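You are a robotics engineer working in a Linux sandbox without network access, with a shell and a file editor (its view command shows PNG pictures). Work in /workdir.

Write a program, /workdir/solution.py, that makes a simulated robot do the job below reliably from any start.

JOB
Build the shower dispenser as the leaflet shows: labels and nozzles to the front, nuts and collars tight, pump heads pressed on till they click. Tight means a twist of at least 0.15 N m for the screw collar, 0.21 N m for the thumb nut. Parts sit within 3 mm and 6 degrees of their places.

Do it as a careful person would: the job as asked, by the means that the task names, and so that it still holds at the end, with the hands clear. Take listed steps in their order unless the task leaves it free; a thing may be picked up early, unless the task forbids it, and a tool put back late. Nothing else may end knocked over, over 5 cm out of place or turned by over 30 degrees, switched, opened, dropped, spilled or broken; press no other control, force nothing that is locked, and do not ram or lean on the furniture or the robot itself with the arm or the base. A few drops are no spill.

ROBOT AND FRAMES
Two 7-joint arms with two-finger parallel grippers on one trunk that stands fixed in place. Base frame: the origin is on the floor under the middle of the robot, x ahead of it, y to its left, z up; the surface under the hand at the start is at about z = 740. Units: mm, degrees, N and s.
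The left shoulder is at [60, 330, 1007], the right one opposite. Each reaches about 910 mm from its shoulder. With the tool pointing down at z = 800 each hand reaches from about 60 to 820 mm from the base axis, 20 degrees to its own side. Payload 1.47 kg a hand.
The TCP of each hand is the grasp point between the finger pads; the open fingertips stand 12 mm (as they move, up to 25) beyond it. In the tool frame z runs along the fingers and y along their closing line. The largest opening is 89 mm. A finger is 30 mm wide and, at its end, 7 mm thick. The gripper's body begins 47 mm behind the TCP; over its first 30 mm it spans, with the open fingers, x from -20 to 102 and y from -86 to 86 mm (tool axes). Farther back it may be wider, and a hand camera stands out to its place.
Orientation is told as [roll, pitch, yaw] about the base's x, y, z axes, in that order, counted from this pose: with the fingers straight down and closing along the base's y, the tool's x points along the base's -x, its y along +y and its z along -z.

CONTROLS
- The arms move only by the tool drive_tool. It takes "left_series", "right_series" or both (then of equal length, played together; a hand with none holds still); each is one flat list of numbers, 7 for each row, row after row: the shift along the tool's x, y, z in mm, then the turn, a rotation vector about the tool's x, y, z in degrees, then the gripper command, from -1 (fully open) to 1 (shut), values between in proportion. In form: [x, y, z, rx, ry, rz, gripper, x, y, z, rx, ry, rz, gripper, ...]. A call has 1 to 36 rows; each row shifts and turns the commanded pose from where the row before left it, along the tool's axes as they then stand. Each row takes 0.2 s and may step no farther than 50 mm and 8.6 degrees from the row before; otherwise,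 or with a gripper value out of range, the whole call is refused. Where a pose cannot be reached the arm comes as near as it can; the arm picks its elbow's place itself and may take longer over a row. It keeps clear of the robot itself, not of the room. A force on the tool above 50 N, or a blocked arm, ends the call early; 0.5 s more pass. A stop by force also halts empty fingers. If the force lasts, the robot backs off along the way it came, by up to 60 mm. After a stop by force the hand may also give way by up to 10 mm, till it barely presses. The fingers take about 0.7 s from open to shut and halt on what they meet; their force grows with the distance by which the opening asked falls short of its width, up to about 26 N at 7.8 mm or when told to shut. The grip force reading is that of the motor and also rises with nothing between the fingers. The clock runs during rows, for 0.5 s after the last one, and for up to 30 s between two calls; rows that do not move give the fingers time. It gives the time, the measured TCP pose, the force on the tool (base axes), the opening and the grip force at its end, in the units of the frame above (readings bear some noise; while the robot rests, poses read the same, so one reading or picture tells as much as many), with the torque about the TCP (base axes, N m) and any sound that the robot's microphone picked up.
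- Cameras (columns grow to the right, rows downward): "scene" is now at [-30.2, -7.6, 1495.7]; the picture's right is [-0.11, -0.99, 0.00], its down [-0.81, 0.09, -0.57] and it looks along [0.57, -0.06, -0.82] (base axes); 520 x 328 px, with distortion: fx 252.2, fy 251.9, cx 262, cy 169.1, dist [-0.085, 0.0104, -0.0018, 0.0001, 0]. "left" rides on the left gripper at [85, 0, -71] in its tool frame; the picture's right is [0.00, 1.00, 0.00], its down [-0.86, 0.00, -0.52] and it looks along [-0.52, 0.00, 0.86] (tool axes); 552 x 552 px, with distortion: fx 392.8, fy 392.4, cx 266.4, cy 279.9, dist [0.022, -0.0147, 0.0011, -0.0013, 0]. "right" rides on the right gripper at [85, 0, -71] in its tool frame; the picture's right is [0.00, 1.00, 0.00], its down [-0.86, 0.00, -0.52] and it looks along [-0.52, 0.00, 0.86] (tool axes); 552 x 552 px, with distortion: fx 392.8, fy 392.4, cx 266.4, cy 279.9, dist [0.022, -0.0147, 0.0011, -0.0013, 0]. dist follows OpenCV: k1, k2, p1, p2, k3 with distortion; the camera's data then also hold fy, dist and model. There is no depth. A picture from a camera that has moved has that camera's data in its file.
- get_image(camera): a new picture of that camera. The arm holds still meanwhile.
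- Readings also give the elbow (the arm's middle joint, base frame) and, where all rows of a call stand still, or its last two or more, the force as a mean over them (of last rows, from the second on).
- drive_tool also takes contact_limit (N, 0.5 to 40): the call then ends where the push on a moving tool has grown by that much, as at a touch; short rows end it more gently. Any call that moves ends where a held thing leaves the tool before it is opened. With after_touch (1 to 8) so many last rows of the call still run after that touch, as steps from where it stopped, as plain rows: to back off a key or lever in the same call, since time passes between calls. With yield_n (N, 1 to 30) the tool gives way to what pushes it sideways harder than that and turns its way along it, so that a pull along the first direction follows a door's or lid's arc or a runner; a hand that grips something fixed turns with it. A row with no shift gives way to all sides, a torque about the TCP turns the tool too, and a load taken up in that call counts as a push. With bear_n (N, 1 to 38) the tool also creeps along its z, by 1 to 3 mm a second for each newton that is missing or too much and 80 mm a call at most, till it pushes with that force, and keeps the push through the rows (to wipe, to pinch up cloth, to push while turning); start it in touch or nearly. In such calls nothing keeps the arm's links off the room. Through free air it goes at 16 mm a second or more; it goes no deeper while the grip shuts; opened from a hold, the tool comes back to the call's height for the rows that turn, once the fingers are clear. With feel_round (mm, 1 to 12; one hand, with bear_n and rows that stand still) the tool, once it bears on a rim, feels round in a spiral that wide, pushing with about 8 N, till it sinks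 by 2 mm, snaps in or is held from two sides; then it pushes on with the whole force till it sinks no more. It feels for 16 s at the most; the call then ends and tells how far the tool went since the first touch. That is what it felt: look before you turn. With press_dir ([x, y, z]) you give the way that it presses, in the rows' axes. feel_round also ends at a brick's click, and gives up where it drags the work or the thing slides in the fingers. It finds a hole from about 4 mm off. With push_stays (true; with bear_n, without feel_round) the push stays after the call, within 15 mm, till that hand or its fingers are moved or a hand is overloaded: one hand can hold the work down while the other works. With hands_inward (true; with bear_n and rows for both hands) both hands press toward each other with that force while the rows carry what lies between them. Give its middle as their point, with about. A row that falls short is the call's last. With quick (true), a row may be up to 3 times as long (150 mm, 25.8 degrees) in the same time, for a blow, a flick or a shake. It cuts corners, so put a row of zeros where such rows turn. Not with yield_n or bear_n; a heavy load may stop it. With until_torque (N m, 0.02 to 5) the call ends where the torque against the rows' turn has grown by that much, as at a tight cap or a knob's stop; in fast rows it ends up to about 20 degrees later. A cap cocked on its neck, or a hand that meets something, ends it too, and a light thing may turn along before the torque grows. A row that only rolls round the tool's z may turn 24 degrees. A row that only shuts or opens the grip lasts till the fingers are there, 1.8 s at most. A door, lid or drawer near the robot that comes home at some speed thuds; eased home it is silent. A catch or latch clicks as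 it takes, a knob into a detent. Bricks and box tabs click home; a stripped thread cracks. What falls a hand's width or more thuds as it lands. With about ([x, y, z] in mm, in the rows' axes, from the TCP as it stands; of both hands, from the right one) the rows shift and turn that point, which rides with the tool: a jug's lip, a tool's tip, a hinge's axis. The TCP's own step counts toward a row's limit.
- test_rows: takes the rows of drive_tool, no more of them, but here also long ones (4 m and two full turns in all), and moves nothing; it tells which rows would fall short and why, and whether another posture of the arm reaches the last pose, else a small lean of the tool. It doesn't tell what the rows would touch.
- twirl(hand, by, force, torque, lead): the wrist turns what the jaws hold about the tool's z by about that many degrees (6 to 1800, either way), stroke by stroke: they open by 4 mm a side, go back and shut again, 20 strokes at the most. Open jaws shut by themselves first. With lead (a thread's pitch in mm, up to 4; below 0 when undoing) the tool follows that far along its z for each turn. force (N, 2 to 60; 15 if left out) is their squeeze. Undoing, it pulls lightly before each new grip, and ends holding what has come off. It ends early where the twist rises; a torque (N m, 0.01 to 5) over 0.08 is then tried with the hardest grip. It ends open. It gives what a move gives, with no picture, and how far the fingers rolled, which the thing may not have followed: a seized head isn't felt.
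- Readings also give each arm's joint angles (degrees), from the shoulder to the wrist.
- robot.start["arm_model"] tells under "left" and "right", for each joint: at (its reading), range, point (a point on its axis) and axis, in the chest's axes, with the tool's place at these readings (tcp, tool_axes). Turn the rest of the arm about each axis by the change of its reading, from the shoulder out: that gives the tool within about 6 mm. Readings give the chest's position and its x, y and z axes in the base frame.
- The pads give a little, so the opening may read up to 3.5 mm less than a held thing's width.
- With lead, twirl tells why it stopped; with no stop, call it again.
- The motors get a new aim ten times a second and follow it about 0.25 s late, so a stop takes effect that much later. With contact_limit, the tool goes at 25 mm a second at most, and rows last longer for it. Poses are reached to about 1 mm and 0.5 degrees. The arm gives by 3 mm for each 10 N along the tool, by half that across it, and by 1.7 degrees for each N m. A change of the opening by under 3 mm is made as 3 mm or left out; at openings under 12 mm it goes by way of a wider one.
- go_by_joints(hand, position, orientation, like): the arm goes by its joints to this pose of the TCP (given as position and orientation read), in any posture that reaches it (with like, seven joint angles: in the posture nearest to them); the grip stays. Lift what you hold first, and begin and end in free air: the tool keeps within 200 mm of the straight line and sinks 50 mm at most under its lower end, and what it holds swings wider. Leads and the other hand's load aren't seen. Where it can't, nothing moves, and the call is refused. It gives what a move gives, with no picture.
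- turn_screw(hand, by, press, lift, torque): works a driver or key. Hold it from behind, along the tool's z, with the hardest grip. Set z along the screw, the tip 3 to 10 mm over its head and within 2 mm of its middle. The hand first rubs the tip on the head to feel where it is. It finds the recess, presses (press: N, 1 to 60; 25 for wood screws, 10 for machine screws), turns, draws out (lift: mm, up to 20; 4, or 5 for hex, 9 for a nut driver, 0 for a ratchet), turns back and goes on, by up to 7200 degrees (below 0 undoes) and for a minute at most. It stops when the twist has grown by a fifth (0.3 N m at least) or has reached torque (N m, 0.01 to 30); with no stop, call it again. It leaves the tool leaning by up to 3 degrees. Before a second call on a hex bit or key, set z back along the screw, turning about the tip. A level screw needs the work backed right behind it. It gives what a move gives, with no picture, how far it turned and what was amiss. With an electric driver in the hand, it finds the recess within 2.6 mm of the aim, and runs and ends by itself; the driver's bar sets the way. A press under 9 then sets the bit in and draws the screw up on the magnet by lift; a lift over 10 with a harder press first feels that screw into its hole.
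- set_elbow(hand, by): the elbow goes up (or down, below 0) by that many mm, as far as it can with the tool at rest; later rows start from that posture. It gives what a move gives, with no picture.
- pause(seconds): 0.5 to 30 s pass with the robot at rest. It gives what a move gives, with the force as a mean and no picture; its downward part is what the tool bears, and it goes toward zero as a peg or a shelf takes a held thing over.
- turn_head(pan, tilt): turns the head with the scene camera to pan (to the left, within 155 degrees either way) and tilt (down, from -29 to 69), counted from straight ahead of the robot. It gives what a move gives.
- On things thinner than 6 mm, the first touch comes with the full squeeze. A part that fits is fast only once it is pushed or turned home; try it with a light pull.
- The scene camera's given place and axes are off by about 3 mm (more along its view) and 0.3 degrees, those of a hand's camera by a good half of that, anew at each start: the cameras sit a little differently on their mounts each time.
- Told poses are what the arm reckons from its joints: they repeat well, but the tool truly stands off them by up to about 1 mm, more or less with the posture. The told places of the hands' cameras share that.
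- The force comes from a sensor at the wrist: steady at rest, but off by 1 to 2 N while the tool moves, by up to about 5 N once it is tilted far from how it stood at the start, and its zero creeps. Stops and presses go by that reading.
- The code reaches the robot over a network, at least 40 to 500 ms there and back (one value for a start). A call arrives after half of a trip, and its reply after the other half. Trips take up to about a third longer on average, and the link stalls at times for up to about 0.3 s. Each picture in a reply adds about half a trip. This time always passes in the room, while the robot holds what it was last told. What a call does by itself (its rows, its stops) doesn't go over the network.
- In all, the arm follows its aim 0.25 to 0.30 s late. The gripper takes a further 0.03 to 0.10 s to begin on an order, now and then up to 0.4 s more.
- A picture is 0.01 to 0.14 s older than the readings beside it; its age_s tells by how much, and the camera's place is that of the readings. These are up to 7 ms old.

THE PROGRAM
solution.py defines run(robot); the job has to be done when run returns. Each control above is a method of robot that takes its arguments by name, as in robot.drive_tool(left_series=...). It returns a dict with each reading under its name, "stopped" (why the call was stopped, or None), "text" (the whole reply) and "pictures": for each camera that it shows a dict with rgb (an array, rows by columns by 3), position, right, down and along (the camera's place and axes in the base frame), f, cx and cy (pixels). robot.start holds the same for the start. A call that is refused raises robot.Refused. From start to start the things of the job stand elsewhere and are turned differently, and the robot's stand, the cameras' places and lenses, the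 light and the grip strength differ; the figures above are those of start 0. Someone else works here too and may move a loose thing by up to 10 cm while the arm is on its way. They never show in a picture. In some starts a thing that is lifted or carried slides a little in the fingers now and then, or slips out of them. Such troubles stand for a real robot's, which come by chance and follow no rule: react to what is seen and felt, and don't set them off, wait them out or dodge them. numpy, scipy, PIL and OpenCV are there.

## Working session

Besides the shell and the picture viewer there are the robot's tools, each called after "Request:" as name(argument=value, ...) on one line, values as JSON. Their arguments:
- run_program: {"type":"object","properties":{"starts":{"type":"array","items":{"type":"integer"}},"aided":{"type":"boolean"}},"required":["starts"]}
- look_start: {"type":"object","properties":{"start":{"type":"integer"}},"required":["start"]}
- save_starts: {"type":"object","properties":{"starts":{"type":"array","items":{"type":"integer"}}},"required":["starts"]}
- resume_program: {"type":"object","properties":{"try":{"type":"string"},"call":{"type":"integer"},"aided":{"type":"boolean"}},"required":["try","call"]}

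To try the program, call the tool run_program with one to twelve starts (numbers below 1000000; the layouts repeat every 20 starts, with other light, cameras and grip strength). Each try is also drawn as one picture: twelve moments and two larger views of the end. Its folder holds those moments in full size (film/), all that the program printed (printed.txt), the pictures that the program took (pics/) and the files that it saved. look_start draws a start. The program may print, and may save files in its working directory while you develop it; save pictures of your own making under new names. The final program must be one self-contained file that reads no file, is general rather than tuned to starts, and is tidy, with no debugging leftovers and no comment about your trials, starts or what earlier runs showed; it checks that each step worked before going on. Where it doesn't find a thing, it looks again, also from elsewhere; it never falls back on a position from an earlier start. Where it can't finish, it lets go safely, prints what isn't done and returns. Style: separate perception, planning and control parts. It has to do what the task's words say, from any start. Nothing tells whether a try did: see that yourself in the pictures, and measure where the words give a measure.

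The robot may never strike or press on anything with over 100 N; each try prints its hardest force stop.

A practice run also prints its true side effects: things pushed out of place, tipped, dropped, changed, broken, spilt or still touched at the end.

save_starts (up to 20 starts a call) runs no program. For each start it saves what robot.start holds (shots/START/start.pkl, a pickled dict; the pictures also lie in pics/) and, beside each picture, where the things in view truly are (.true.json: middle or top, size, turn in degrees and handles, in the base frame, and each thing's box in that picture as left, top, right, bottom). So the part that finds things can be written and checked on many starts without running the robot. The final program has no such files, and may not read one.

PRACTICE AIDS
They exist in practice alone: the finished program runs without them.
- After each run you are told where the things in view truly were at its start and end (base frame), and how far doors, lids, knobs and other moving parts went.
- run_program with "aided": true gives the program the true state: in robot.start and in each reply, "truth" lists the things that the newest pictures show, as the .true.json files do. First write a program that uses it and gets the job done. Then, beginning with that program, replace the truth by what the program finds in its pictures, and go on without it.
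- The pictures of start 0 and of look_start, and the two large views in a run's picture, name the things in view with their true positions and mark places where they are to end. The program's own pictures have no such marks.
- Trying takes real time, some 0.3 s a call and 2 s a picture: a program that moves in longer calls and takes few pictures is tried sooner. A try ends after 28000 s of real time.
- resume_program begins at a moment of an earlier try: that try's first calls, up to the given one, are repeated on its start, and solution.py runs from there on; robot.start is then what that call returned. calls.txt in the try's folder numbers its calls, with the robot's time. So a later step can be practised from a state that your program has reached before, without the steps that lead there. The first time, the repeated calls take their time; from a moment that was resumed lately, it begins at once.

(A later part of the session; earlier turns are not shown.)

```bash
cd /workdir; ls runs/042_start71; cat runs/042_start71/printed.txt | head -80; cat runs/042_start71/trace.txt | head -150
```

```text
calls.txt
dumps.pkl
film
film.png
log.pkl
pics
printed.txt
solution.py
trace.txt
Trouble: the left arm stopped in row 12 (left hand): the held thing left the tool; the commanded pose is now the measured one.
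Trouble: the right arm stopped in row 12 (right hand): the held thing left the tool; the commanded pose is now the measured one.
Trouble: the collar of the blue bottle has shifted too far in the fingers.
The dispenser is built.
61 survey 23 []
61 label [np.float64(1.0), np.float64(-0.00704800680257156), None, None]
62 PLAN orange bottle left 4.3 [444.1,355.4,801.] 0.0 tilt 0.0
68 sight 0.69 0.67 175 [1.5,0.4,-0.4,0.,0.,0.4]
72 sight 0.71 0.70 175 [0.1,0.3,-0.2,0.,0.,0.1]
79 sight 0.66 0.67 173 [0.2,0.2,0.3,0.,0.,-0.7]
82 width 46.0 [-0.5,0.7,0.,-0.2,-0.1,0.2]
84 gripped 0.63 [0.1,0.,-0.2] [-0.1,-0.1,0.,0.,0.,0.]
85 route [[446, 356, 863], [440, 318, 863], [437, 299, 883], [434, 279, 893], [401, 68, 893], [521, 68, 893], [521, 68, 886]]
87 PRINT Trouble: the left arm stopped in row 12 (left hand): the held thing left the tool; the commanded pose is now the measured one.
146 seek orange bottle 74.8 [424.6,206.5,801.] 0.0
170 identify orange bottle [(67, 0, 801), (67, 0, 801), (67, 0, 801), (67, 0, 801)] [(66, 0, 801), (66, 0, 801), (66, 0, 801)]
170 survey 23 []
170 label [np.float64(1.0), np.float64(-0.1712418931646087), None, np.float64(-0.053179159361998574)]
171 PLAN orange bottle right 6.0 [425.6,206.2,801.] 0.0 tilt -30.0
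177 sight 0.70 0.69 179 [0.9,-0.8,-0.2,0.,0.,-1.4]
183 sight 0.72 0.75 159 [-0.7,0.2,0.2,0.,0.,1.2]
190 sight 0.77 0.73 149 [0.1,0.,0.1,0.,0.,-1.1]
193 width 46.0 [0.4,0.3,0.3,0.1,-0.1,-0.3]
195 gripped 0.67 [-0.3,-0.1,0.3] [0.1,-0.1,0.,0.,0.,0.]
196 route [[420, 206, 861], [422, 188, 891], [434, 98, 891], [515, 68, 891], [515, 68, 884]]
206 held 0.82 0.91 127 [-0.4,0.1,0.3,0.,0.,-0.4] [0.,0.,0.1] [-0.2,0.5,0.1]
206 built 0.67 228 [1.1,0.5,-0.3,0.,0.,-0.2]
209 held 0.87 0.87 127 [-0.3,-0.1,0.1,0.,0.,-0.3] [0.,-0.1,0.] [-0.1,0.2,0.1]
209 built 0.66 438 [0.1,0.1,-0.1,0.,0.,-0.2]
210 touch h=0.4 [1.1,-0.2] [0.4,-0.6,-2.2] 
214 confirm 0.97 60 [0.4,0.1,0.3,0.,0.,0.]
217 label [np.float64(-0.010855875868622578), np.float64(1.0), None, None]
218 PLAN green bottle left 1.5 [589.3,70.7,801.] 0.0 tilt 0.0
224 sight 0.75 0.75 122 [2.,0.,-0.8,0.,0.,0.4]
230 sight 0.73 0.72 122 [0.3,0.1,-0.4,0.,0.,-0.2]
234 sight 0.67 0.56 119 [0.1,-0.1,0.1,0.,0.,0.3]
236 width 46.0 [-0.4,-0.2,0.1,0.,0.,-0.2]
238 gripped 0.72 [0.3,-0.1,-0.1] [0.2,-0.1,0.,0.,0.,0.]
239 route [[591, 71, 923], [595, 68, 933], [646, 34, 933], [608, 24, 933], [598, 21, 953], [523, 0, 953], [523, 0, 886]]
246 held 0.65 0.76 143 [0.,0.8,0.4,0.,0.,-0.4] [0.,0.1,-0.6] [-0.2,0.2,0.1]
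246 built 0.72 273 [-0.4,0.4,0.,0.,0.,0.6]
249 held 0.70 0.80 114 [-0.1,0.7,0.9,0.,0.,-0.1] [0.,0.,0.3] [-0.2,0.2,0.]
249 built 0.56 520 [0.,0.,-0.3,0.,0.,0.1]
250 touch h=13.9 [0.1,-0.2] [0.1,-0.2,-2.] 
251 touch h=-0.2 [-0.4,-0.7] [0.,-1.2,-1.6] 
255 confirm 0.74 74 [-0.1,0.3,1.,0.,0.,0.]
258 label [np.float64(-0.006076911398504192), np.float64(-1.2482963434694558), None, None]
266 label [np.float64(-0.006076911398504192), np.float64(-1.2482963434694558), np.float64(0.8292500997106105), None]
267 PLAN blue bottle left 1.8 [500.7,222.1,801.] 0.0 tilt 0.0
273 sight 0.69 0.68 176 [1.5,-0.7,-0.2,0.,0.,2.1]
276 sight 0.68 0.68 175 [0.1,0.2,-0.2,0.,0.,-0.3]
279 sight 0.62 0.64 179 [0.1,0.1,0.,0.,0.,0.2]
280 width 46.4 [0.1,0.4,-0.7,0.1,0.,0.2]
282 gripped 0.63 [0.2,0.1,0.1] [0.3,-0.1,0.,0.,0.,0.]
283 route [[502, 221, 863], [495, 208, 863], [488, 195, 883], [480, 182, 893], [343, -67, 893], [523, -67, 893], [523, -67, 886]]
290 held 0.69 0.77 143 [0.,0.6,0.4,0.,0.,-0.5] [0.,0.1,-0.3] [-0.2,0.2,0.3]
290 built 0.64 251 [-0.1,0.8,-0.1,0.,0.,0.]
293 held 0.72 0.74 111 [0.,0.4,0.6,0.,0.,-0.2] [0.,0.,0.2] [-0.2,0.2,-0.2]
293 built 0.61 479 [-0.1,-0.1,-0.5,0.,0.,0.]
294 touch h=0.0 [-0.3,-0.9] [-0.5,-0.3,-1.7] 
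298 confirm 0.73 74 [-0.4,-0.1,0.6,0.,0.,0.]
302 PLAN locking bar left 1.9 [314.8,52.,754.3] 0.0 tilt 0.0
307 sight 0.85 0.84 223 [0.7,-0.2,-0.5,0.,0.,0.1]
313 sight 0.86 0.86 223 [0.3,0.4,-0.5,0.,0.,0.1]
320 sight 0.81 0.87 182 [0.3,0.4,-0.6,0.,0.,0.1]
324 width 40.0 [-0.6,-0.2,-0.2,0.,-0.1,0.1]
326 gripped 0.88 [0.2,0.6,0.] [0.7,0.,0.,0.,0.,0.]
327 route [[316, 51, 796], [329, 47, 796], [342, 42, 806], [382, 29, 806], [396, 24, 816], [422, 15, 856], [436, 11, 886], [449, 6, 906], [462, 2, 916], [522, 2, 916], [522, 2, 913]]
335 held 0.65 0.64 161 [0.,-0.2,0.3,0.,0.,0.1] [0.,0.,0.1] [0.,0.2,-0.2]
335 built 1.00 42 [-0.2,0.,0.1,0.,0.,-0.1]
341 held 0.74 0.73 159 [0.,-0.2,0.3,0.,0.,0.1] [0.,0.,0.1] [0.,0.2,0.]
341 built 0.83 132 [-0.2,0.,-0.4,0.,0.,0.]
346 touch h=3.4 [0.,-0.1] [-0.7,0.5,0.2] 
350 confirm 0.77 171 [-0.1,-0.3,-0.1,0.,0.,0.]
354 PLAN left thumb nut left 0.0 [422.6,108.1,747.] 0.0 tilt 0.0
359 sight 0.98 0.98 64 [1.4,-0.2,-0.4,0.,0.,0.]
365 sight 0.91 0.88 64 [0.2,-0.1,-0.1,0.,0.,0.]
372 sight 0.90 0.92 64 [0.1,0.,0.,0.,0.,0.]
377 width 27.2 [-0.6,0.,0.2,-0.2,0.3,0.]
379 gripped 0.95 [0.1,0.,0.1] [0.1,0.,0.,0.,0.,0.]
380 route [[424, 108, 803], [427, 111, 803], [428, 113, 813], [432, 119, 813], [447, 119, 823], [462, 120, 893], [477, 121, 913], [507, 123, 913], [521, 123, 920], [521, 123, 920]]
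389 held 0.90 0.90 40 [0.1,0.,-0.1,0.,0.,0.] [0.,0.,-0.1] [0.,-1.4,0.]
389 built 0.59 376 [0.4,-0.4,0.,0.,0.,-0.1]
395 held 0.82 0.80 40 [0.1,0.,-0.1,0.,0.,0.] [0.,0.,0.] [0.,-1.4,0.]
395 built 0.65 693 [-0.7,0.,0.5,0.,0.,-0.5]
400 touch h=6.7 [0.1,-0.5] [-0.6,0.2,0.3] 
401 twirl None 940.0 884.4 
402 twirl None 900.0 880.6 
403 twirl the twist at the wrist rose to the torque asked for 310.0 879.5 
406 confirm 0.92 49 [0.4,-0.2,0.2,0.,0.,0.]
410 PLAN right thumb nut right 0.0 [436.3,-151.3,747.] 0.0 tilt 0.0
415 sight 0.97 0.97 64 [0.9,-0.1,-1.2,0.,0.,0.]
420 sight 0.98 0.97 64 [0.5,-0.1,-1.,0.,0.,0.]
423 sight 0.88 0.89 64 [0.2,0.,-0.3,0.,0.,0.]
424 width 27.2 [-0.3,0.1,-0.6,0.2,0.1,0.]
426 gripped 1.00 [0.4,0.,-0.2] [0.2,0.,0.,0.,0.,0.]
427 route [[436, -151, 803], [324, -128, 803], [396, -125, 803], [414, -125, 813], [432, -124, 813], [451, -123, 893], [469, -123, 893], [487, -122, 913], [505, -122, 913], [523, -121, 920], [523, -121, 920]]
436 held 1.00 0.95 40 [0.3,0.,-0.4,0.,0.,0.] [0.,0.,0.] [0.,-1.3,0.]
436 built 0.74 400 [-1.,-0.8,0.7,0.,0.,-0.2]
439 held 1.00 0.95 40 [0.4,0.,-0.4,0.,0.,0.] [0.,0.,-0.1] [0.,-1.3,0.]
439 built 0.68 736 [-0.3,-0.3,0.9,0.,0.,0.]
440 touch h=6.6 [0.3,-0.3] [0.6,-0.4,-0.5] 
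441 twirl None 1210.0 884.6 
442 twirl None 900.0 882.8 
443 twirl the twist at the wrist rose to the torque asked for 63.0 882.7 
446 confirm 0.98 51 [0.2,-0.4,-1.,0.,0.,0.]
450 PLAN insert of the orange bottle right 0.1 [478.8,-358.6,815.5] 0.0 tilt 0.0
456 sight 0.73 0.73 106 [0.9,-0.1,-0.2,0.,0.,0.]
462 sight 0.81 0.82 105 [0.5,0.,-1.2,0.,0.,0.]
469 sight 0.76 0.80 102 [0.8,0.4,-1.4,0.,0.,0.]
472 width 8.1 [-0.4,0.2,0.4,0.,0.,-0.1]
474 gripped 0.59 [0.5,0.1,0.5] [0.8,0.,0.,0.,0.,0.]
475 route [[479, -359, 1002], [471, -347, 1002], [462, -334, 1012], [321, -139, 1012], [487, 32, 1012], [499, 45, 1022], [511, 57, 1022], [522, 69, 1029], [522, 69, 1029]]
481 held 0.85 0.86 134 [-2.3,0.,5.6,0.,0.,0.] [-0.3,0.,2.1] [0.,1.2,0.]
481 built 0.68 790 [0.9,-0.6,-1.7,0.,0.,0.3]
481 on 0.95 104 [-0.1,-0.4,-0.9] [-0.3,-0.4]
484 held 0.85 0.87 138 [-1.8,0.,1.2,0.,0.,0.] [-0.3,0.,-1.5] [0.,1.7,0.]
484 built 0.72 1485 [0.5,-0.1,-1.4,0.,0.,0.]
484 on 0.93 200 [0.3,-0.2,-1.2] [0.,-0.2]
486 touch h=0.1 [0.1,0.4] [0.9,0.3,-0.3] 
490 confirm 0.89 64 [0.1,0.5,-1.4,0.,0.,0.]
494 PLAN insert of the green bottle right 0.1 [576.8,-408.6,815.5] 0.0 tilt 0.0
500 sight 0.76 0.76 105 [1.4,-0.4,-1.8,0.,0.,0.]
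506 sight 0.77 0.75 105 [0.9,0.3,-1.9,0.,0.,0.]
511 sight 0.82 0.82 102 [1.,0.3,-2.1,0.,0.,0.]
512 width 8.1 [-0.2,-0.2,-0.1,0.,-0.2,0.]
514 gripped 0.56 [0.4,0.1,0.3] [0.6,0.,0.,0.,0.,0.]
515 route [[577, -409, 1002], [572, -398, 1002], [567, -386, 1012], [402, 0, 1012], [462, 0, 1012], [482, 0, 1022], [502, 0, 1022], [522, 0, 1029], [522, 0, 1029]]
525 held 0.86 0.87 140 [0.2,0.,-1.7,0.,0.,0.] [0.,0.,-1.4] [0.,1.2,0.]
525 built 0.67 953 [0.2,-0.1,-0.8,0.,0.,0.]
525 on 0.80 103 [0.2,-0.1,-0.4] [0.1,-0.1]
528 held 0.87 0.89 140 [0.1,0.,0.,0.,0.,0.] [0.,0.,0.1] [0.,0.3,0.]
528 built 0.68 1857 [0.1,-0.2,-0.9,0.,0.,0.]
528 on 0.80 203 [0.2,0.,-0.6] [0.,0.]
530 touch h=-1.3 [0.,0.4] [0.8,0.1,-0.5] 
534 confirm 0.83 69 [0.,0.6,-0.9,0.,0.,0.]
538 PLAN insert of the blue bottle right 0.1 [527.8,-383.6,815.5] 0.0 tilt 0.0
544 sight 0.75 0.75 105 [1.6,-0.3,-1.7,0.,0.,0.]
550 sight 0.77 0.75 105 [0.7,0.2,-1.3,0.,0.,0.]
557 sight 0.81 0.79 102 [0.9,0.2,-1.9,0.,0.,0.]
558 width 8.1 [-0.6,-0.4,-0.5,0.,0.,0.2]
560 gripped 0.40 [-0.1,0.,-0.3] [-0.3,0.,0.,0.,0.,0.]
561 route [[529, -384, 1002], [518, -375, 1002], [508, -366, 1012], [345, -222, 1012], [490, -95, 1012], [501, -86, 1022], [511, -77, 1022], [522, -68, 1029], [522, -68, 1029]]
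567 held 0.88 0.89 138 [1.2,0.,-1.3,0.,0.,0.] [0.2,0.,0.4] [0.,0.2,0.]
567 built 0.66 930 [0.2,0.1,-1.3,0.,0.,0.1]
567 on 0.85 101 [0.3,0.3,-0.7] [0.1,0.3]
570 held 0.86 0.90 138 [0.7,0.,-1.3,0.,0.,0.] [0.1,0.,-0.3] [0.,1.2,0.]
570 built 0.70 1778 [0.3,0.1,-0.6,0.,0.,0.]
570 on 0.87 202 [0.3,0.1,-1.] [0.,0.1]
574 touch h=-0.3 [-0.1,0.3] [1.,-0.2,-1.] 
578 confirm 0.84 105 [0.6,0.2,-0.8,0.,0.,0.]
582 PLAN collar of the orange bottle left 0.0 [288.1,-211.1,748.] 0.0 tilt 0.0
587 sight 0.91 0.91 80 [0.2,0.5,0.7,0.,0.,0.]
593 sight 0.91 0.93 80 [-0.4,0.,0.8,0.,0.,0.]
```

```bash
cd /workdir; cat src/f_job.py
```

```text
# ======================================================================================
# The job
# ======================================================================================

FIRST_SCAN = ((300, 350, 20), (470, 350, 15), (640, 350, 15), (640, 110, 0), (470, 110, 0), (300, 110, 0))
SECOND_SCAN = ((230, 480, 90), (420, 560, 130), (600, 420, 180), (620, 140, 180), (450, 140, 180), (450, 360, 180),
               (250, 250, 90), (220, 60, 0))
SEEN = 0.4          # this share of a thing's edges has to show in a close picture
ATTEMPTS = 12       # for each step, counting those that only move its part to a better place
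SEARCHES = 3        # a step is given up when its part has been looked for in vain so often

# From try to try at a seat: the shifts along the pads, where the camera tells least, and across them.
# A part that swings is not dragged round to find its seat, so it gets more tries.
NUDGES = grid((0, -2.5, 2.5, 0, -4.5, 4.5), [0])
FINE_NUDGES = sorted(grid(both_ways(0, 1.8, 3.6, 5.4), both_ways(0, 1.2)), key=lambda shift: norm(shift * (1, 3.2)))


class Job:
    """Finds the parts and fits them one by one, looking and feeling whether each step has worked."""

    def __init__(self, robot):
        self.robot, self.steps = robot, leaflet_steps()
        self.arms = {hand: Arm(robot, hand) for hand in SIDE}
        self.world, self.views = None, []
        self.in_doubt = True        # whether things may have moved since the table was looked over
        self.room_made = False
        self.plan, self.hold = None, None   # what a hand is about, and the tool's pose in the held thing's frame
        self.tried = collections.Counter()              # how often each grasp has failed in this step
        self.examined = collections.defaultdict(list)   # where each kind of thing has been looked for in vain
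        self.searches = 0

    # ---------------------------------------------------------------- what is where

    @property
    def base(self):
        return self.world.of(BASE)[0]

    def built(self):
        return self.world.of(BASE) + [step.part for step in self.steps if step.part]

    def loose(self, kind):
        return [thing for thing in self.world.of(kind) if thing not in self.built()]

    def seat(self, step):
        """Where the part of a step belongs, centred on the part that it goes on."""
        seat = self.base.pose @ frame(step.seat)
        if step.on and step.on.part:
            seat[:2, 3] = apply(step.on.part.pose, (0, 0, step.on.kind.corners[:, 2].max()))[:2]
        return seat

    def missing(self):
        return [kind for kind, count in STOCK.items() for _ in range(count - len(self.world.of(kind)))]

    def survey(self, step):
        """Looks over the whole table, and from other sides too if something is missing."""
        laid_out = not (self.world and self.world.of(BASE))
        self.views.clear()
        for scan in (FIRST_SCAN, SECOND_SCAN):
            self.views += [view for arm in self.arms.values() for view in arm.scan(scan)]
            self.world = self.world or World(self.views)
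            if laid_out:
                scene = View(self.robot.get_image(camera="scene")["pictures"]["scene"])
                scene.classify(table_colour([scene]))
                self.world.take_stock(self.views, scene)
            else:
                self.follow_changes(step)
            trace("survey", len(self.world.things), [kind.name for kind in self.missing()])  #DEV
            if not self.missing():
                break
        if not self.world.of(BASE):
            raise Trouble("the base is not to be seen")
        self.in_doubt = self.room_made = False

    def follow_changes(self, step):
        """Forgets the things that are no longer where they were, and looks for them."""
        built = self.built()
        if not self.world.still_shows(self.base, self.views):
            self.world.find_again(built, self.views)
        for thing in self.world.besides(*built):
            if thing.kind not in (LEAFLET, BAR_REST) and not self.world.still_shows(thing, self.views):
                self.world.forget(thing)
        for kind in self.missing():
            self.seek(kind, step)

    def special_places(self, kind, step):
        """Guesses at a thing that is in its holder, or on its seat."""
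        heights = np.unique([0, step.loose, step.entry])[::-1] if kind is step.kind else []
        turns = [frame(turn=(0, 0, yaw)) for yaw in (range(330, -1, -30) if kind is HEAD else [0])]
        seated = [Thing(kind, raised(self.seat(step), height) @ turn) for height in heights for turn in turns]
        return self.world.in_holder(kind) + seated

    def seek(self, kind, step):
        """Looks for a thing that has fallen or been moved: examines the likeliest places, and others next time."""
        places, examined = self.special_places(kind, step), self.examined[kind]
        dump("seek", self.world, kind=kind.name, special=places, far=self.views)  #DEV
        guesses = ranked(places + self.world.lying_anyhow(kind, self.views), self.views, self.world.things, World.LEVEL)
        guesses = [(merit * (2 if place_of(guess, places) else 1), guess) for merit, guess in guesses
                   if merit > World.ENOUGH / 4 and self.world.has_room_for(guess, places)]
        guesses.sort(key=lambda entry: -entry[0])
        fresh = (entry for entry in guesses if all(norm(entry[1].centre - place) > 25 for place in examined))
        for merit, guess in itertools.islice(fresh, 3 if kind is step.kind else 1):
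            trace("seek", kind.name, merit * 100, guess.centre, guess.lean)  #DEV
            if self.examine(guess, step):
                return examined.clear()
            examined.append(guess.centre)

    def examine(self, guess, step):
        """Looks from several sides at where a thing may be. Adds it to the world if it is there."""
        views = [view for bearing in (180, 60, -60) for view in self.look_from(guess, bearing, 170)]
        nearby = [other for other in self.special_places(guess.kind, step) if norm(other.centre - guess.centre) < 40]
        return bool(views) and self.world.identify(guess, nearby, views, self.views)

    def look_from(self, thing, bearing, height):
        """Has a parked hand take a picture of a thing, with the camera toward the bearing."""
        for hand, route in itertools.islice(viewpoints(self.world.things, thing, bearing, height), 6):
            arm = self.arms[hand]
            if arm.can_follow(route):
                arm.travel(route)
                view = arm.look()
                self.withdraw(arm, thing)
                return [view]
        return []

    def read_label(self, thing):
        """Finds where a thing has its label, looking at further sides if need be."""
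        views = list(self.views)
        for turn in range(4):
            sides = find_label(thing, views, self.world.things)
            if not sides:
                return
            toward = sum(sides[:2]) if turn == 0 else sides[turn % len(sides)]
            views += self.look_from(thing, heading(toward), 200)
        find_label(thing, views, self.world.things)

    def sight(self, thing, views, spread):
        """Finds a thing anew in close pictures; the last of them has to show it."""
        others = self.world.besides(thing)
        fit = fit_closely(thing, views, others, spread)
        last = fit_thing(Thing(thing.kind, fit.pose), views[-1:], others, (0.5, 0.5, 0.5, 0, 0, 0), (2,))
        trace(f"sight {fit.support:.2f} {last.support:.2f} {last.count}", change(thing.pose, fit.pose))  #DEV
        if last.support < SEEN:
            self.world.forget(thing)
            raise Trouble(f"the {thing.kind.name} is no longer where it was")
        turn, thing.pose = gap_between(thing.pose, fit.pose)[1], kept_level(thing.pose, fit, views[-1])
        if turn > 30:
            raise Trouble(f"the {thing.kind.name} is turned otherwise than it seemed")

    def find_seat(self, step, views):
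        """Measures the dispenser, and the part that the step's part goes on, in close pictures."""
        built = self.built()
        before = self.base.pose  #DEV
        fit = fit_together(built, views, self.world.besides(*built), (1.5, 1.5, 1.5, 0, 0, 0.3))
        trace(f"built {fit.support:.2f} {fit.count}", change(before, fit.pose))  #DEV
        if fit.support < SEEN * 0.8 and fit.count > 100:
            raise Trouble("the dispenser is no longer where it was")
        if step.on:
            fit = fit_thing(step.on.part, views, self.world.things, (1, 1, 1, 0, 0, 0), (6, 4, 3, 2, 2))
            trace(f"on {fit.support:.2f} {fit.count}", change(step.on.part.pose, fit.pose)[:3], change(step.on.part.pose, kept_level(step.on.part.pose, fit, views[-1]))[:2])  #DEV
            step.on.part.pose = kept_level(step.on.part.pose, fit, views[-1])

    # ---------------------------------------------------------------- taking and carrying

    def workable(self, candidates):
        """The first of the plans that has not failed before, and that the arm can follow from where it is."""
        for plan in itertools.islice(candidates, 25):
            route = [*plan.approach, plan.pick.tool, *plan.carry, plan.lowest]
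            if self.tried[plan.pick.hand, plan.pick.grasp] < 2 and self.arms[plan.pick.hand].can_follow(route):
                return plan
            trace("short", plan.pick.hand)  #DEV
        return None

    def take(self, plan):
        """Grasps a thing, looking at it from above and from close by."""
        arm, thing, grasp = self.arms[plan.pick.hand], plan.thing, plan.pick.grasp
        self.plan, thing.pose = plan, plan.pick.pose
        turning = 0 if thing.kind.period == ROUND and abs(thing.pose[2, 2]) > 0.99 else 4
        arm.open(plan.pick.opening)
        arm.travel(plan.approach)
        views = []
        for spread in (3, 2):
            views.append(arm.look())
            self.sight(thing, views, (spread, spread, 2, 0, 0, turning))
            arm.settle(raised(thing.pose @ grasp.hold, HOVER - 15))
        if arm.feel(thing.pose @ grasp.hold, step=3) and arm.tool[2, 3] > (thing.pose @ grasp.hold)[2, 3] + 3.5:
            self.world.forget(thing)
            raise Trouble(f"something is in the way of the fingers at the {thing.kind.name}")
        self.sight(thing, views + [arm.look()], (1, 1, 2, 0, 0, turning))
        arm.settle(thing.pose @ grasp.hold, 1.0)
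        arm.shut()
        self.world.forget(thing)
        trace("width", arm.opening, change(thing.pose @ grasp.hold, arm.tool, arm.tool))  #DEV
        if not -4 < arm.opening - grasp.width < 2.5:
            raise Trouble(f"the fingers missed the {thing.kind.name}")
        view = arm.look()
        self.hold = inv(fit_gripped(thing, grasp, view, arm.tool, self.world.things)) @ arm.tool
        return arm

    def lift_out(self, arm, height):
        if arm.feel(raised(arm.aim, height), 12, 3):
            self.hold = None
            raise Trouble(f"the {self.plan.thing.kind.name} does not come free")

    def carry(self, arm):
        """Lifts the held thing, gently at first, and takes it to above its place."""
        plan = self.plan
        hulls = hand_hulls(plan.pick.grasp.width, plan.thing.kind, plan.pick.grasp.hold)
        routes = Room(self.world.things).low_routes(arm.hand, arm.aim, plan.carry[-1], hulls)
        route = next((route for route in routes if arm.can_follow([*route, plan.lowest])), plan.carry)
        trace("route", np.array([pose[:3, 3] for pose in route]).round().astype(int).tolist())  #DEV
        self.lift_out(arm, min(route[0][2, 3] - arm.aim[2, 3], 18))
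        arm.travel([raised(arm.aim, route[0][2, 3] - arm.aim[2, 3]), *route])

    def check_hold(self, arm):
        """Looks where the held thing is in the fingers. Gives the view of what lies beyond it."""
        thing, view = self.plan.thing, arm.look()
        thing.pose = arm.tool @ inv(self.hold)
        fit = fit_held(thing, view, arm.tool, self.world.things)
        if arm.opening < 3 or fit.support < SEEN / 2:
            raise Trouble(f"the {thing.kind.name} is not in the fingers as it was")
        thing.pose, self.hold = fit.pose, inv(fit.pose) @ arm.tool
        return view.without(thing.pose, thing.kind.solids)

    def let_go(self, arm, opening=None):
        """Counts the held thing among the resting ones again, and opens the fingers."""
        thing = self.plan.thing
        thing.pose, self.hold = arm.tool @ inv(self.hold), None
        self.world.things.append(thing)
        if opening:
            arm.open(opening)
        return thing

    def withdraw(self, arm, *guesses):
        """Parks an empty hand."""
        if not arm.is_parked:
            room = Room([*self.world.things, *guesses])
            route = room.route(arm.hand, arm.aim, parked(arm.hand), hand_hulls(arm.opening))
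            arm.park(winding(arm.hand, arm.aim, route or [raised(arm.aim, 100), parked(arm.hand)]))

    def put_down(self, arm, stance):
        """Lowers the held thing from above a pose till it touches, and lets it go."""
        goal = stance.pose @ self.hold
        arm.settle(at_level(goal, arm.aim[2, 3]))
        arm.feel(raised(goal, -2.5), 4, 2)
        thing = self.let_go(arm, stance.opening)
        thing.pose[2, 3] = stance.pose[2, 3]
        arm.back_off(HOVER)
        self.withdraw(arm)
        return thing

    def relay(self, plan, step):
        """Takes a thing to an open place on the table."""
        trace("RELAY", plan.thing.kind.name, plan.pick.hand, plan.cost, plan.thing.centre, plan.thing.lean, plan.place.pose[:3, 3], Thing(None, plan.place.pose).lean)  #DEV
        arm = self.take(plan)
        self.carry(arm)
        self.check_hold(arm)
        thing = self.put_down(arm, plan.place)
        if thing.lean > 2 or thing.pose[2, 3] > TABLE + 0.5:
            self.world.forget(thing)
            self.examine(thing, step)

    def shove(self, thing, shove, step):
        """Pushes or drags a thing out of a tight place with shut fingers, and looks where it has got to."""
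        trace("SHOVE", thing.kind.name, shove.hand, thing.centre, shove.start[:3, 3], shove.start[:3, 2], shove.way)  #DEV
        arm = self.arms[shove.hand]
        arm.shut()
        arm.travel(shove.approach)
        arm.feel(shove.start, 5, 2)
        arm.feel(frame(shove.way) @ arm.aim, 12, 3)
        arm.back_off(HOVER)
        self.withdraw(arm)
        self.world.forget(thing)
        self.examine(Thing(thing.kind, frame(shove.way) @ thing.pose), step)
        self.in_doubt = True

    # ---------------------------------------------------------------- fitting a part

    def lower_in(self, arm, step, goal, nudge):
        """Lowers the held part onto its seat, feeling round where it is caught. Tells whether it went in."""
        def height():
            return arm.tool[2, 3] - goal[2, 3]

        def is_home(slack=step.slack):
            trace(f"touch h={height():.1f}", (arm.tool - goal)[:2, 3], arm.force, arm.heard)  #DEV
            return "snap" in arm.heard if step.clicks else height() < step.loose + slack

        arm.heard = ""
        arm.settle(frame(nudge @ [np.cross(goal[:3, 1], UP), goal[:3, 1]]) @ raised(goal, height()), 0.5)
        for _ in range(3):
            for limit in (7, 18) if step.clicks else (3.5, 8):
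                has_touched = arm.feel(at_level(arm.aim, goal[2, 3] - 2 - 0.6 * limit), limit)
                if is_home():
                    return True
                if not has_touched and height() > step.loose + step.slack + 4:
                    raise Trouble(f"the {arm.hand} arm does not reach the place of the {step.name}")
            before = height()
            if step.kind.swings or (step.clicks and before < 2.5):
                return step.clicks
            is_in_hole = arm.feel_round(20 if step.clicks else 9)
            if is_home() or (is_in_hole and before - height() < 1 and is_home(2 * step.slack)):
                return True
            if not is_in_hole or before - height() < 2:
                break
        return False

    def put_in(self, arm, step, alike, is_on_seat):
        """Brings the held part onto its seat, with a new look before each try. Gives the tool's goal."""
        views = []
        for turn, nudge in enumerate(FINE_NUDGES if step.kind.swings else NUDGES):
            for above in (5,) if turn else () if is_on_seat else (25, 5):
                aim = raised(self.seat(step) @ alike @ self.hold, step.entry + above)
                if aim[2, 3] > arm.tool[2, 3] + 3:
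                    self.lift_out(arm, aim[2, 3] - arm.tool[2, 3])
                arm.settle(aim, 1.5)
                views = views[-1:] + [self.check_hold(arm)]
                self.find_seat(step, views)
            goal = self.seat(step) @ alike @ self.hold
            if Room(self.built()).gap(raised(goal, step.loose), hand_hulls(arm.opening)) < -1:
                raise Trouble(f"the {step.name} has shifted too far in the fingers")
            if self.lower_in(arm, step, goal, nudge):
                return goal
        raise Trouble(f"the {step.name} does not go in")

    def tighten(self, arm, step, height):
        """Screws a nut or collar down till the twist has risen to its torque."""
        turns_left = (height + 4) / step.lead * 360
        while turns_left > 0:
            stopped, rolled = arm.twirl(float(np.clip(turns_left, 60, 1800)), step.lead, step.torque)
            trace("twirl", stopped, rolled, arm.tool[2, 3], arm.heard)  #DEV
            if stopped and "torque asked for" in stopped:
                return
            if stopped and rolled < 100:
                break
            turns_left -= max(rolled, 200)
        raise Trouble(f"the {step.name} does not get tight")

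    def fit_part(self, plan, step):
        """Takes a part to its place and makes it fast, or leaves that to the hand that reaches it better."""
        trace("PLAN", step.name, plan.pick.hand, plan.cost, plan.thing.centre, plan.thing.lean, "tilt", np.degrees(np.arcsin(plan.place.tool[2, 0])))  #DEV
        alike = inv(raised(self.seat(step), step.loose)) @ plan.place.pose
        distance, angle = gap_between(plan.pick.pose, plan.place.pose)
        is_on_seat = distance < step.loose + 3 and angle < 10
        arm = self.take(plan)
        if not is_on_seat:
            self.carry(arm)
        goal = self.put_in(arm, step, alike, is_on_seat)
        height = max(arm.tool[2, 3] - goal[2, 3], 0)
        from_above = self.seat(step) @ alike @ step.kind.grasps[0].hold
        if step.torque and not is_on_seat and not suits_twirling(arm.hand, from_above):
            self.let_go(arm, plan.place.opening)
            arm.back_off(HOVER)
            return self.withdraw(arm)
        is_from_above = max(gap_between(arm.tool, raised(from_above, height))) < 2.5
        part = self.let_go(arm, None if step.torque and is_from_above else plan.place.opening)
        if step.torque and not is_from_above:
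            arm.back_off(25)
            arm.settle(raised(from_above, height + 25))
            arm.feel(raised(from_above, height), step=3)
        if step.torque:
            self.tighten(arm, step, height)
        arm.back_off(HOVER - 15)
        self.confirm(step, part, alike, [arm.look()])
        self.withdraw(arm)

    def confirm(self, step, part, alike, views):
        """Counts a part as fitted if close pictures show it in its place."""
        built = self.built()
        part.pose = self.seat(step) @ alike
        fit_together(built, views, self.world.besides(*built), (1.5, 1.5, 1.5, 0, 0, 0.3))
        part.pose = self.seat(step) @ alike
        fit = fit_closely(part, views, self.world.things, (1, 1, 3, 0, 0, 3 * (step.kind is HEAD)))
        trace(f"confirm {fit.support:.2f} {fit.count}", change(part.pose, fit.pose))  #DEV
        distance, angle = gap_between(part.pose, fit.pose)
        if fit.support < SEEN or distance > 4:
            self.world.forget(part)
            raise Trouble(f"the {step.name} does not sit in its place")
        part.pose = kept_level(part.pose, fit, views[-1])
        if angle > 4.5:
            raise Trouble(f"the {step.name} sits askew")
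        step.part = part

    def check_nozzle(self, step):
        """Looks again, from two sides, whether a head points to the front: it turns at a touch."""
        front = heading(-step.part.pose[:3, 0])
        views = [view for turn in (-35, 35) for view in self.look_from(step.part, front + turn, 130)]
        if views:
            part, step.part = step.part, None
            self.confirm(step, part, np.eye(4), views)

    # ---------------------------------------------------------------- the whole

    def make_room(self, step):
        """Moves into the open a small part that could not be grasped beside the finished dispenser."""
        for kind in (COLLAR, HEAD):
            its_step = [other for other in self.steps if other.kind is kind][-1]
            earlier, seat = self.steps[:self.steps.index(its_step)], self.seat(its_step)
            gone = {one.kind for one in earlier} - {kind}
            for thing in self.loose(kind):
                later = [other for other in self.world.things if other.kind not in gone]
                later += [Thing(one.kind, self.seat(one)) for one in earlier]
                if not Planner(later, thing).is_handy(seat, its_step):
                    ways = Planner(self.world.things, thing).to_open_place(self.world, later, seat, its_step)
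                    plan = self.workable(ways)
                    if plan:
                        self.relay(plan, step)
        self.room_made = True

    def do_step(self, step):
        """One attempt at a step: it fits the part, or moves it to where it can be grasped better."""
        if self.in_doubt or not self.loose(step.kind):
            self.survey(step)
        if step.kind in BOTTLES.values() and not self.room_made:
            self.make_room(step)
        things, seat = self.loose(step.kind), self.seat(step)
        self.searches = 0 if things else self.searches + 1
        if not things:
            raise Trouble(f"no {step.kind.name} is to be found")
        for thing in things:
            if thing.kind.label and not thing.front_known:
                self.read_label(thing)
        on_seat = [thing for thing in things if norm((thing.centre - apply(seat, thing.kind.centre))[:2]) < 30]
        planners = {thing: Planner(self.world.things, thing) for thing in on_seat or things}
        firsts = [next(planner.to_seat(seat, step), None) for thing, planner in planners.items()
                  if thing.front_known or not thing.kind.label]
        for first in sorted(filter(None, firsts), key=lambda plan: plan.cost):
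            plan = self.workable(planners[first.thing].to_seat(seat, step))
            if plan:
                return self.fit_part(plan, step)
        for thing in sorted(planners, key=lambda thing: thing.lean):
            plan = self.workable(planners[thing].to_open_place(self.world, self.world.things, seat, step))
            if plan:
                return self.relay(plan, step)
        for thing, planner in planners.items():
            for shove in itertools.islice(planner.shoves(self.world), 10):
                if self.arms[shove.hand].can_follow([*shove.approach, shove.start]):
                    return self.shove(thing, shove, step)
        self.tried.clear()
        self.world.things = self.world.besides(*things)
        raise Trouble(f"there is no way to take the {step.kind.name} to its place")

    def put_back(self, arm):
        """Returns the held thing to where it was taken from. It may hang lower in the fingers than it did."""
        plan, sunk = self.plan, inv(raised(arm.tool @ inv(self.hold), -30)) @ arm.tool
        hulls = hand_hulls(arm.opening, plan.thing.kind, self.hold) + hand_hulls(0, plan.thing.kind, sunk)[-1:]
        route = Room(self.world.things).route(arm.hand, arm.aim, raised(plan.pick.tool, plan.lift + 30), hulls)
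        if route is None:
            raise Trouble(f"there is no way back with the {plan.thing.kind.name}")
        self.lift_out(arm, route[0][2, 3] - arm.aim[2, 3])
        arm.travel(route)
        self.put_down(arm, plan.pick)

    def recover(self, arm):
        """After trouble: puts back what a hand holds, and parks it."""
        for last_resort in (False, True, True):
            try:
                if arm.is_parked:
                    break
                arm.stop()
                if self.hold is not None and arm.opening > 3 and not last_resort:
                    self.put_back(arm)
                else:
                    arm.open(min(arm.opening + 8, WIDEST))
                    self.withdraw(arm)
            except (Trouble, self.robot.Refused) as trouble:
                print(f"Trouble: {trouble}.")

    def attempt(self, action, step):
        """Does something toward a step, and tidies up after trouble."""
        self.plan = self.hold = None
        try:
            action(step)
        except (Trouble, self.robot.Refused) as trouble:
            print(f"Trouble: {trouble}.")
            for arm in self.arms.values():
                self.recover(arm)
            if self.plan:
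                self.tried[self.plan.pick.hand, self.plan.pick.grasp] += 1
            self.in_doubt = True

    def finish(self, step):
        """Works at a step till it is done, or the attempts are used up. Tells whether it is done."""
        self.tried.clear()
        self.examined.clear()
        for _ in range(ATTEMPTS):
            if not step.part and self.searches < SEARCHES:
                self.attempt(self.do_step, step)
        return step.part is not None

    def build(self):
        for arm in self.arms.values():
            arm.park([raised(arm.aim, CEILING - arm.aim[2, 3]), parked(arm.hand)])
        if all(self.finish(step) for step in self.steps):
            for step in (step for step in self.steps if step.kind is HEAD):
                self.attempt(self.check_nozzle, step)
                self.finish(step)


def run(robot):
    job = Job(robot)
    job.build()
    undone = [step.name for step in job.steps if not step.part]
    print("Not done: " + ", ".join(undone) + "." if undone else "The dispenser is built.")
```

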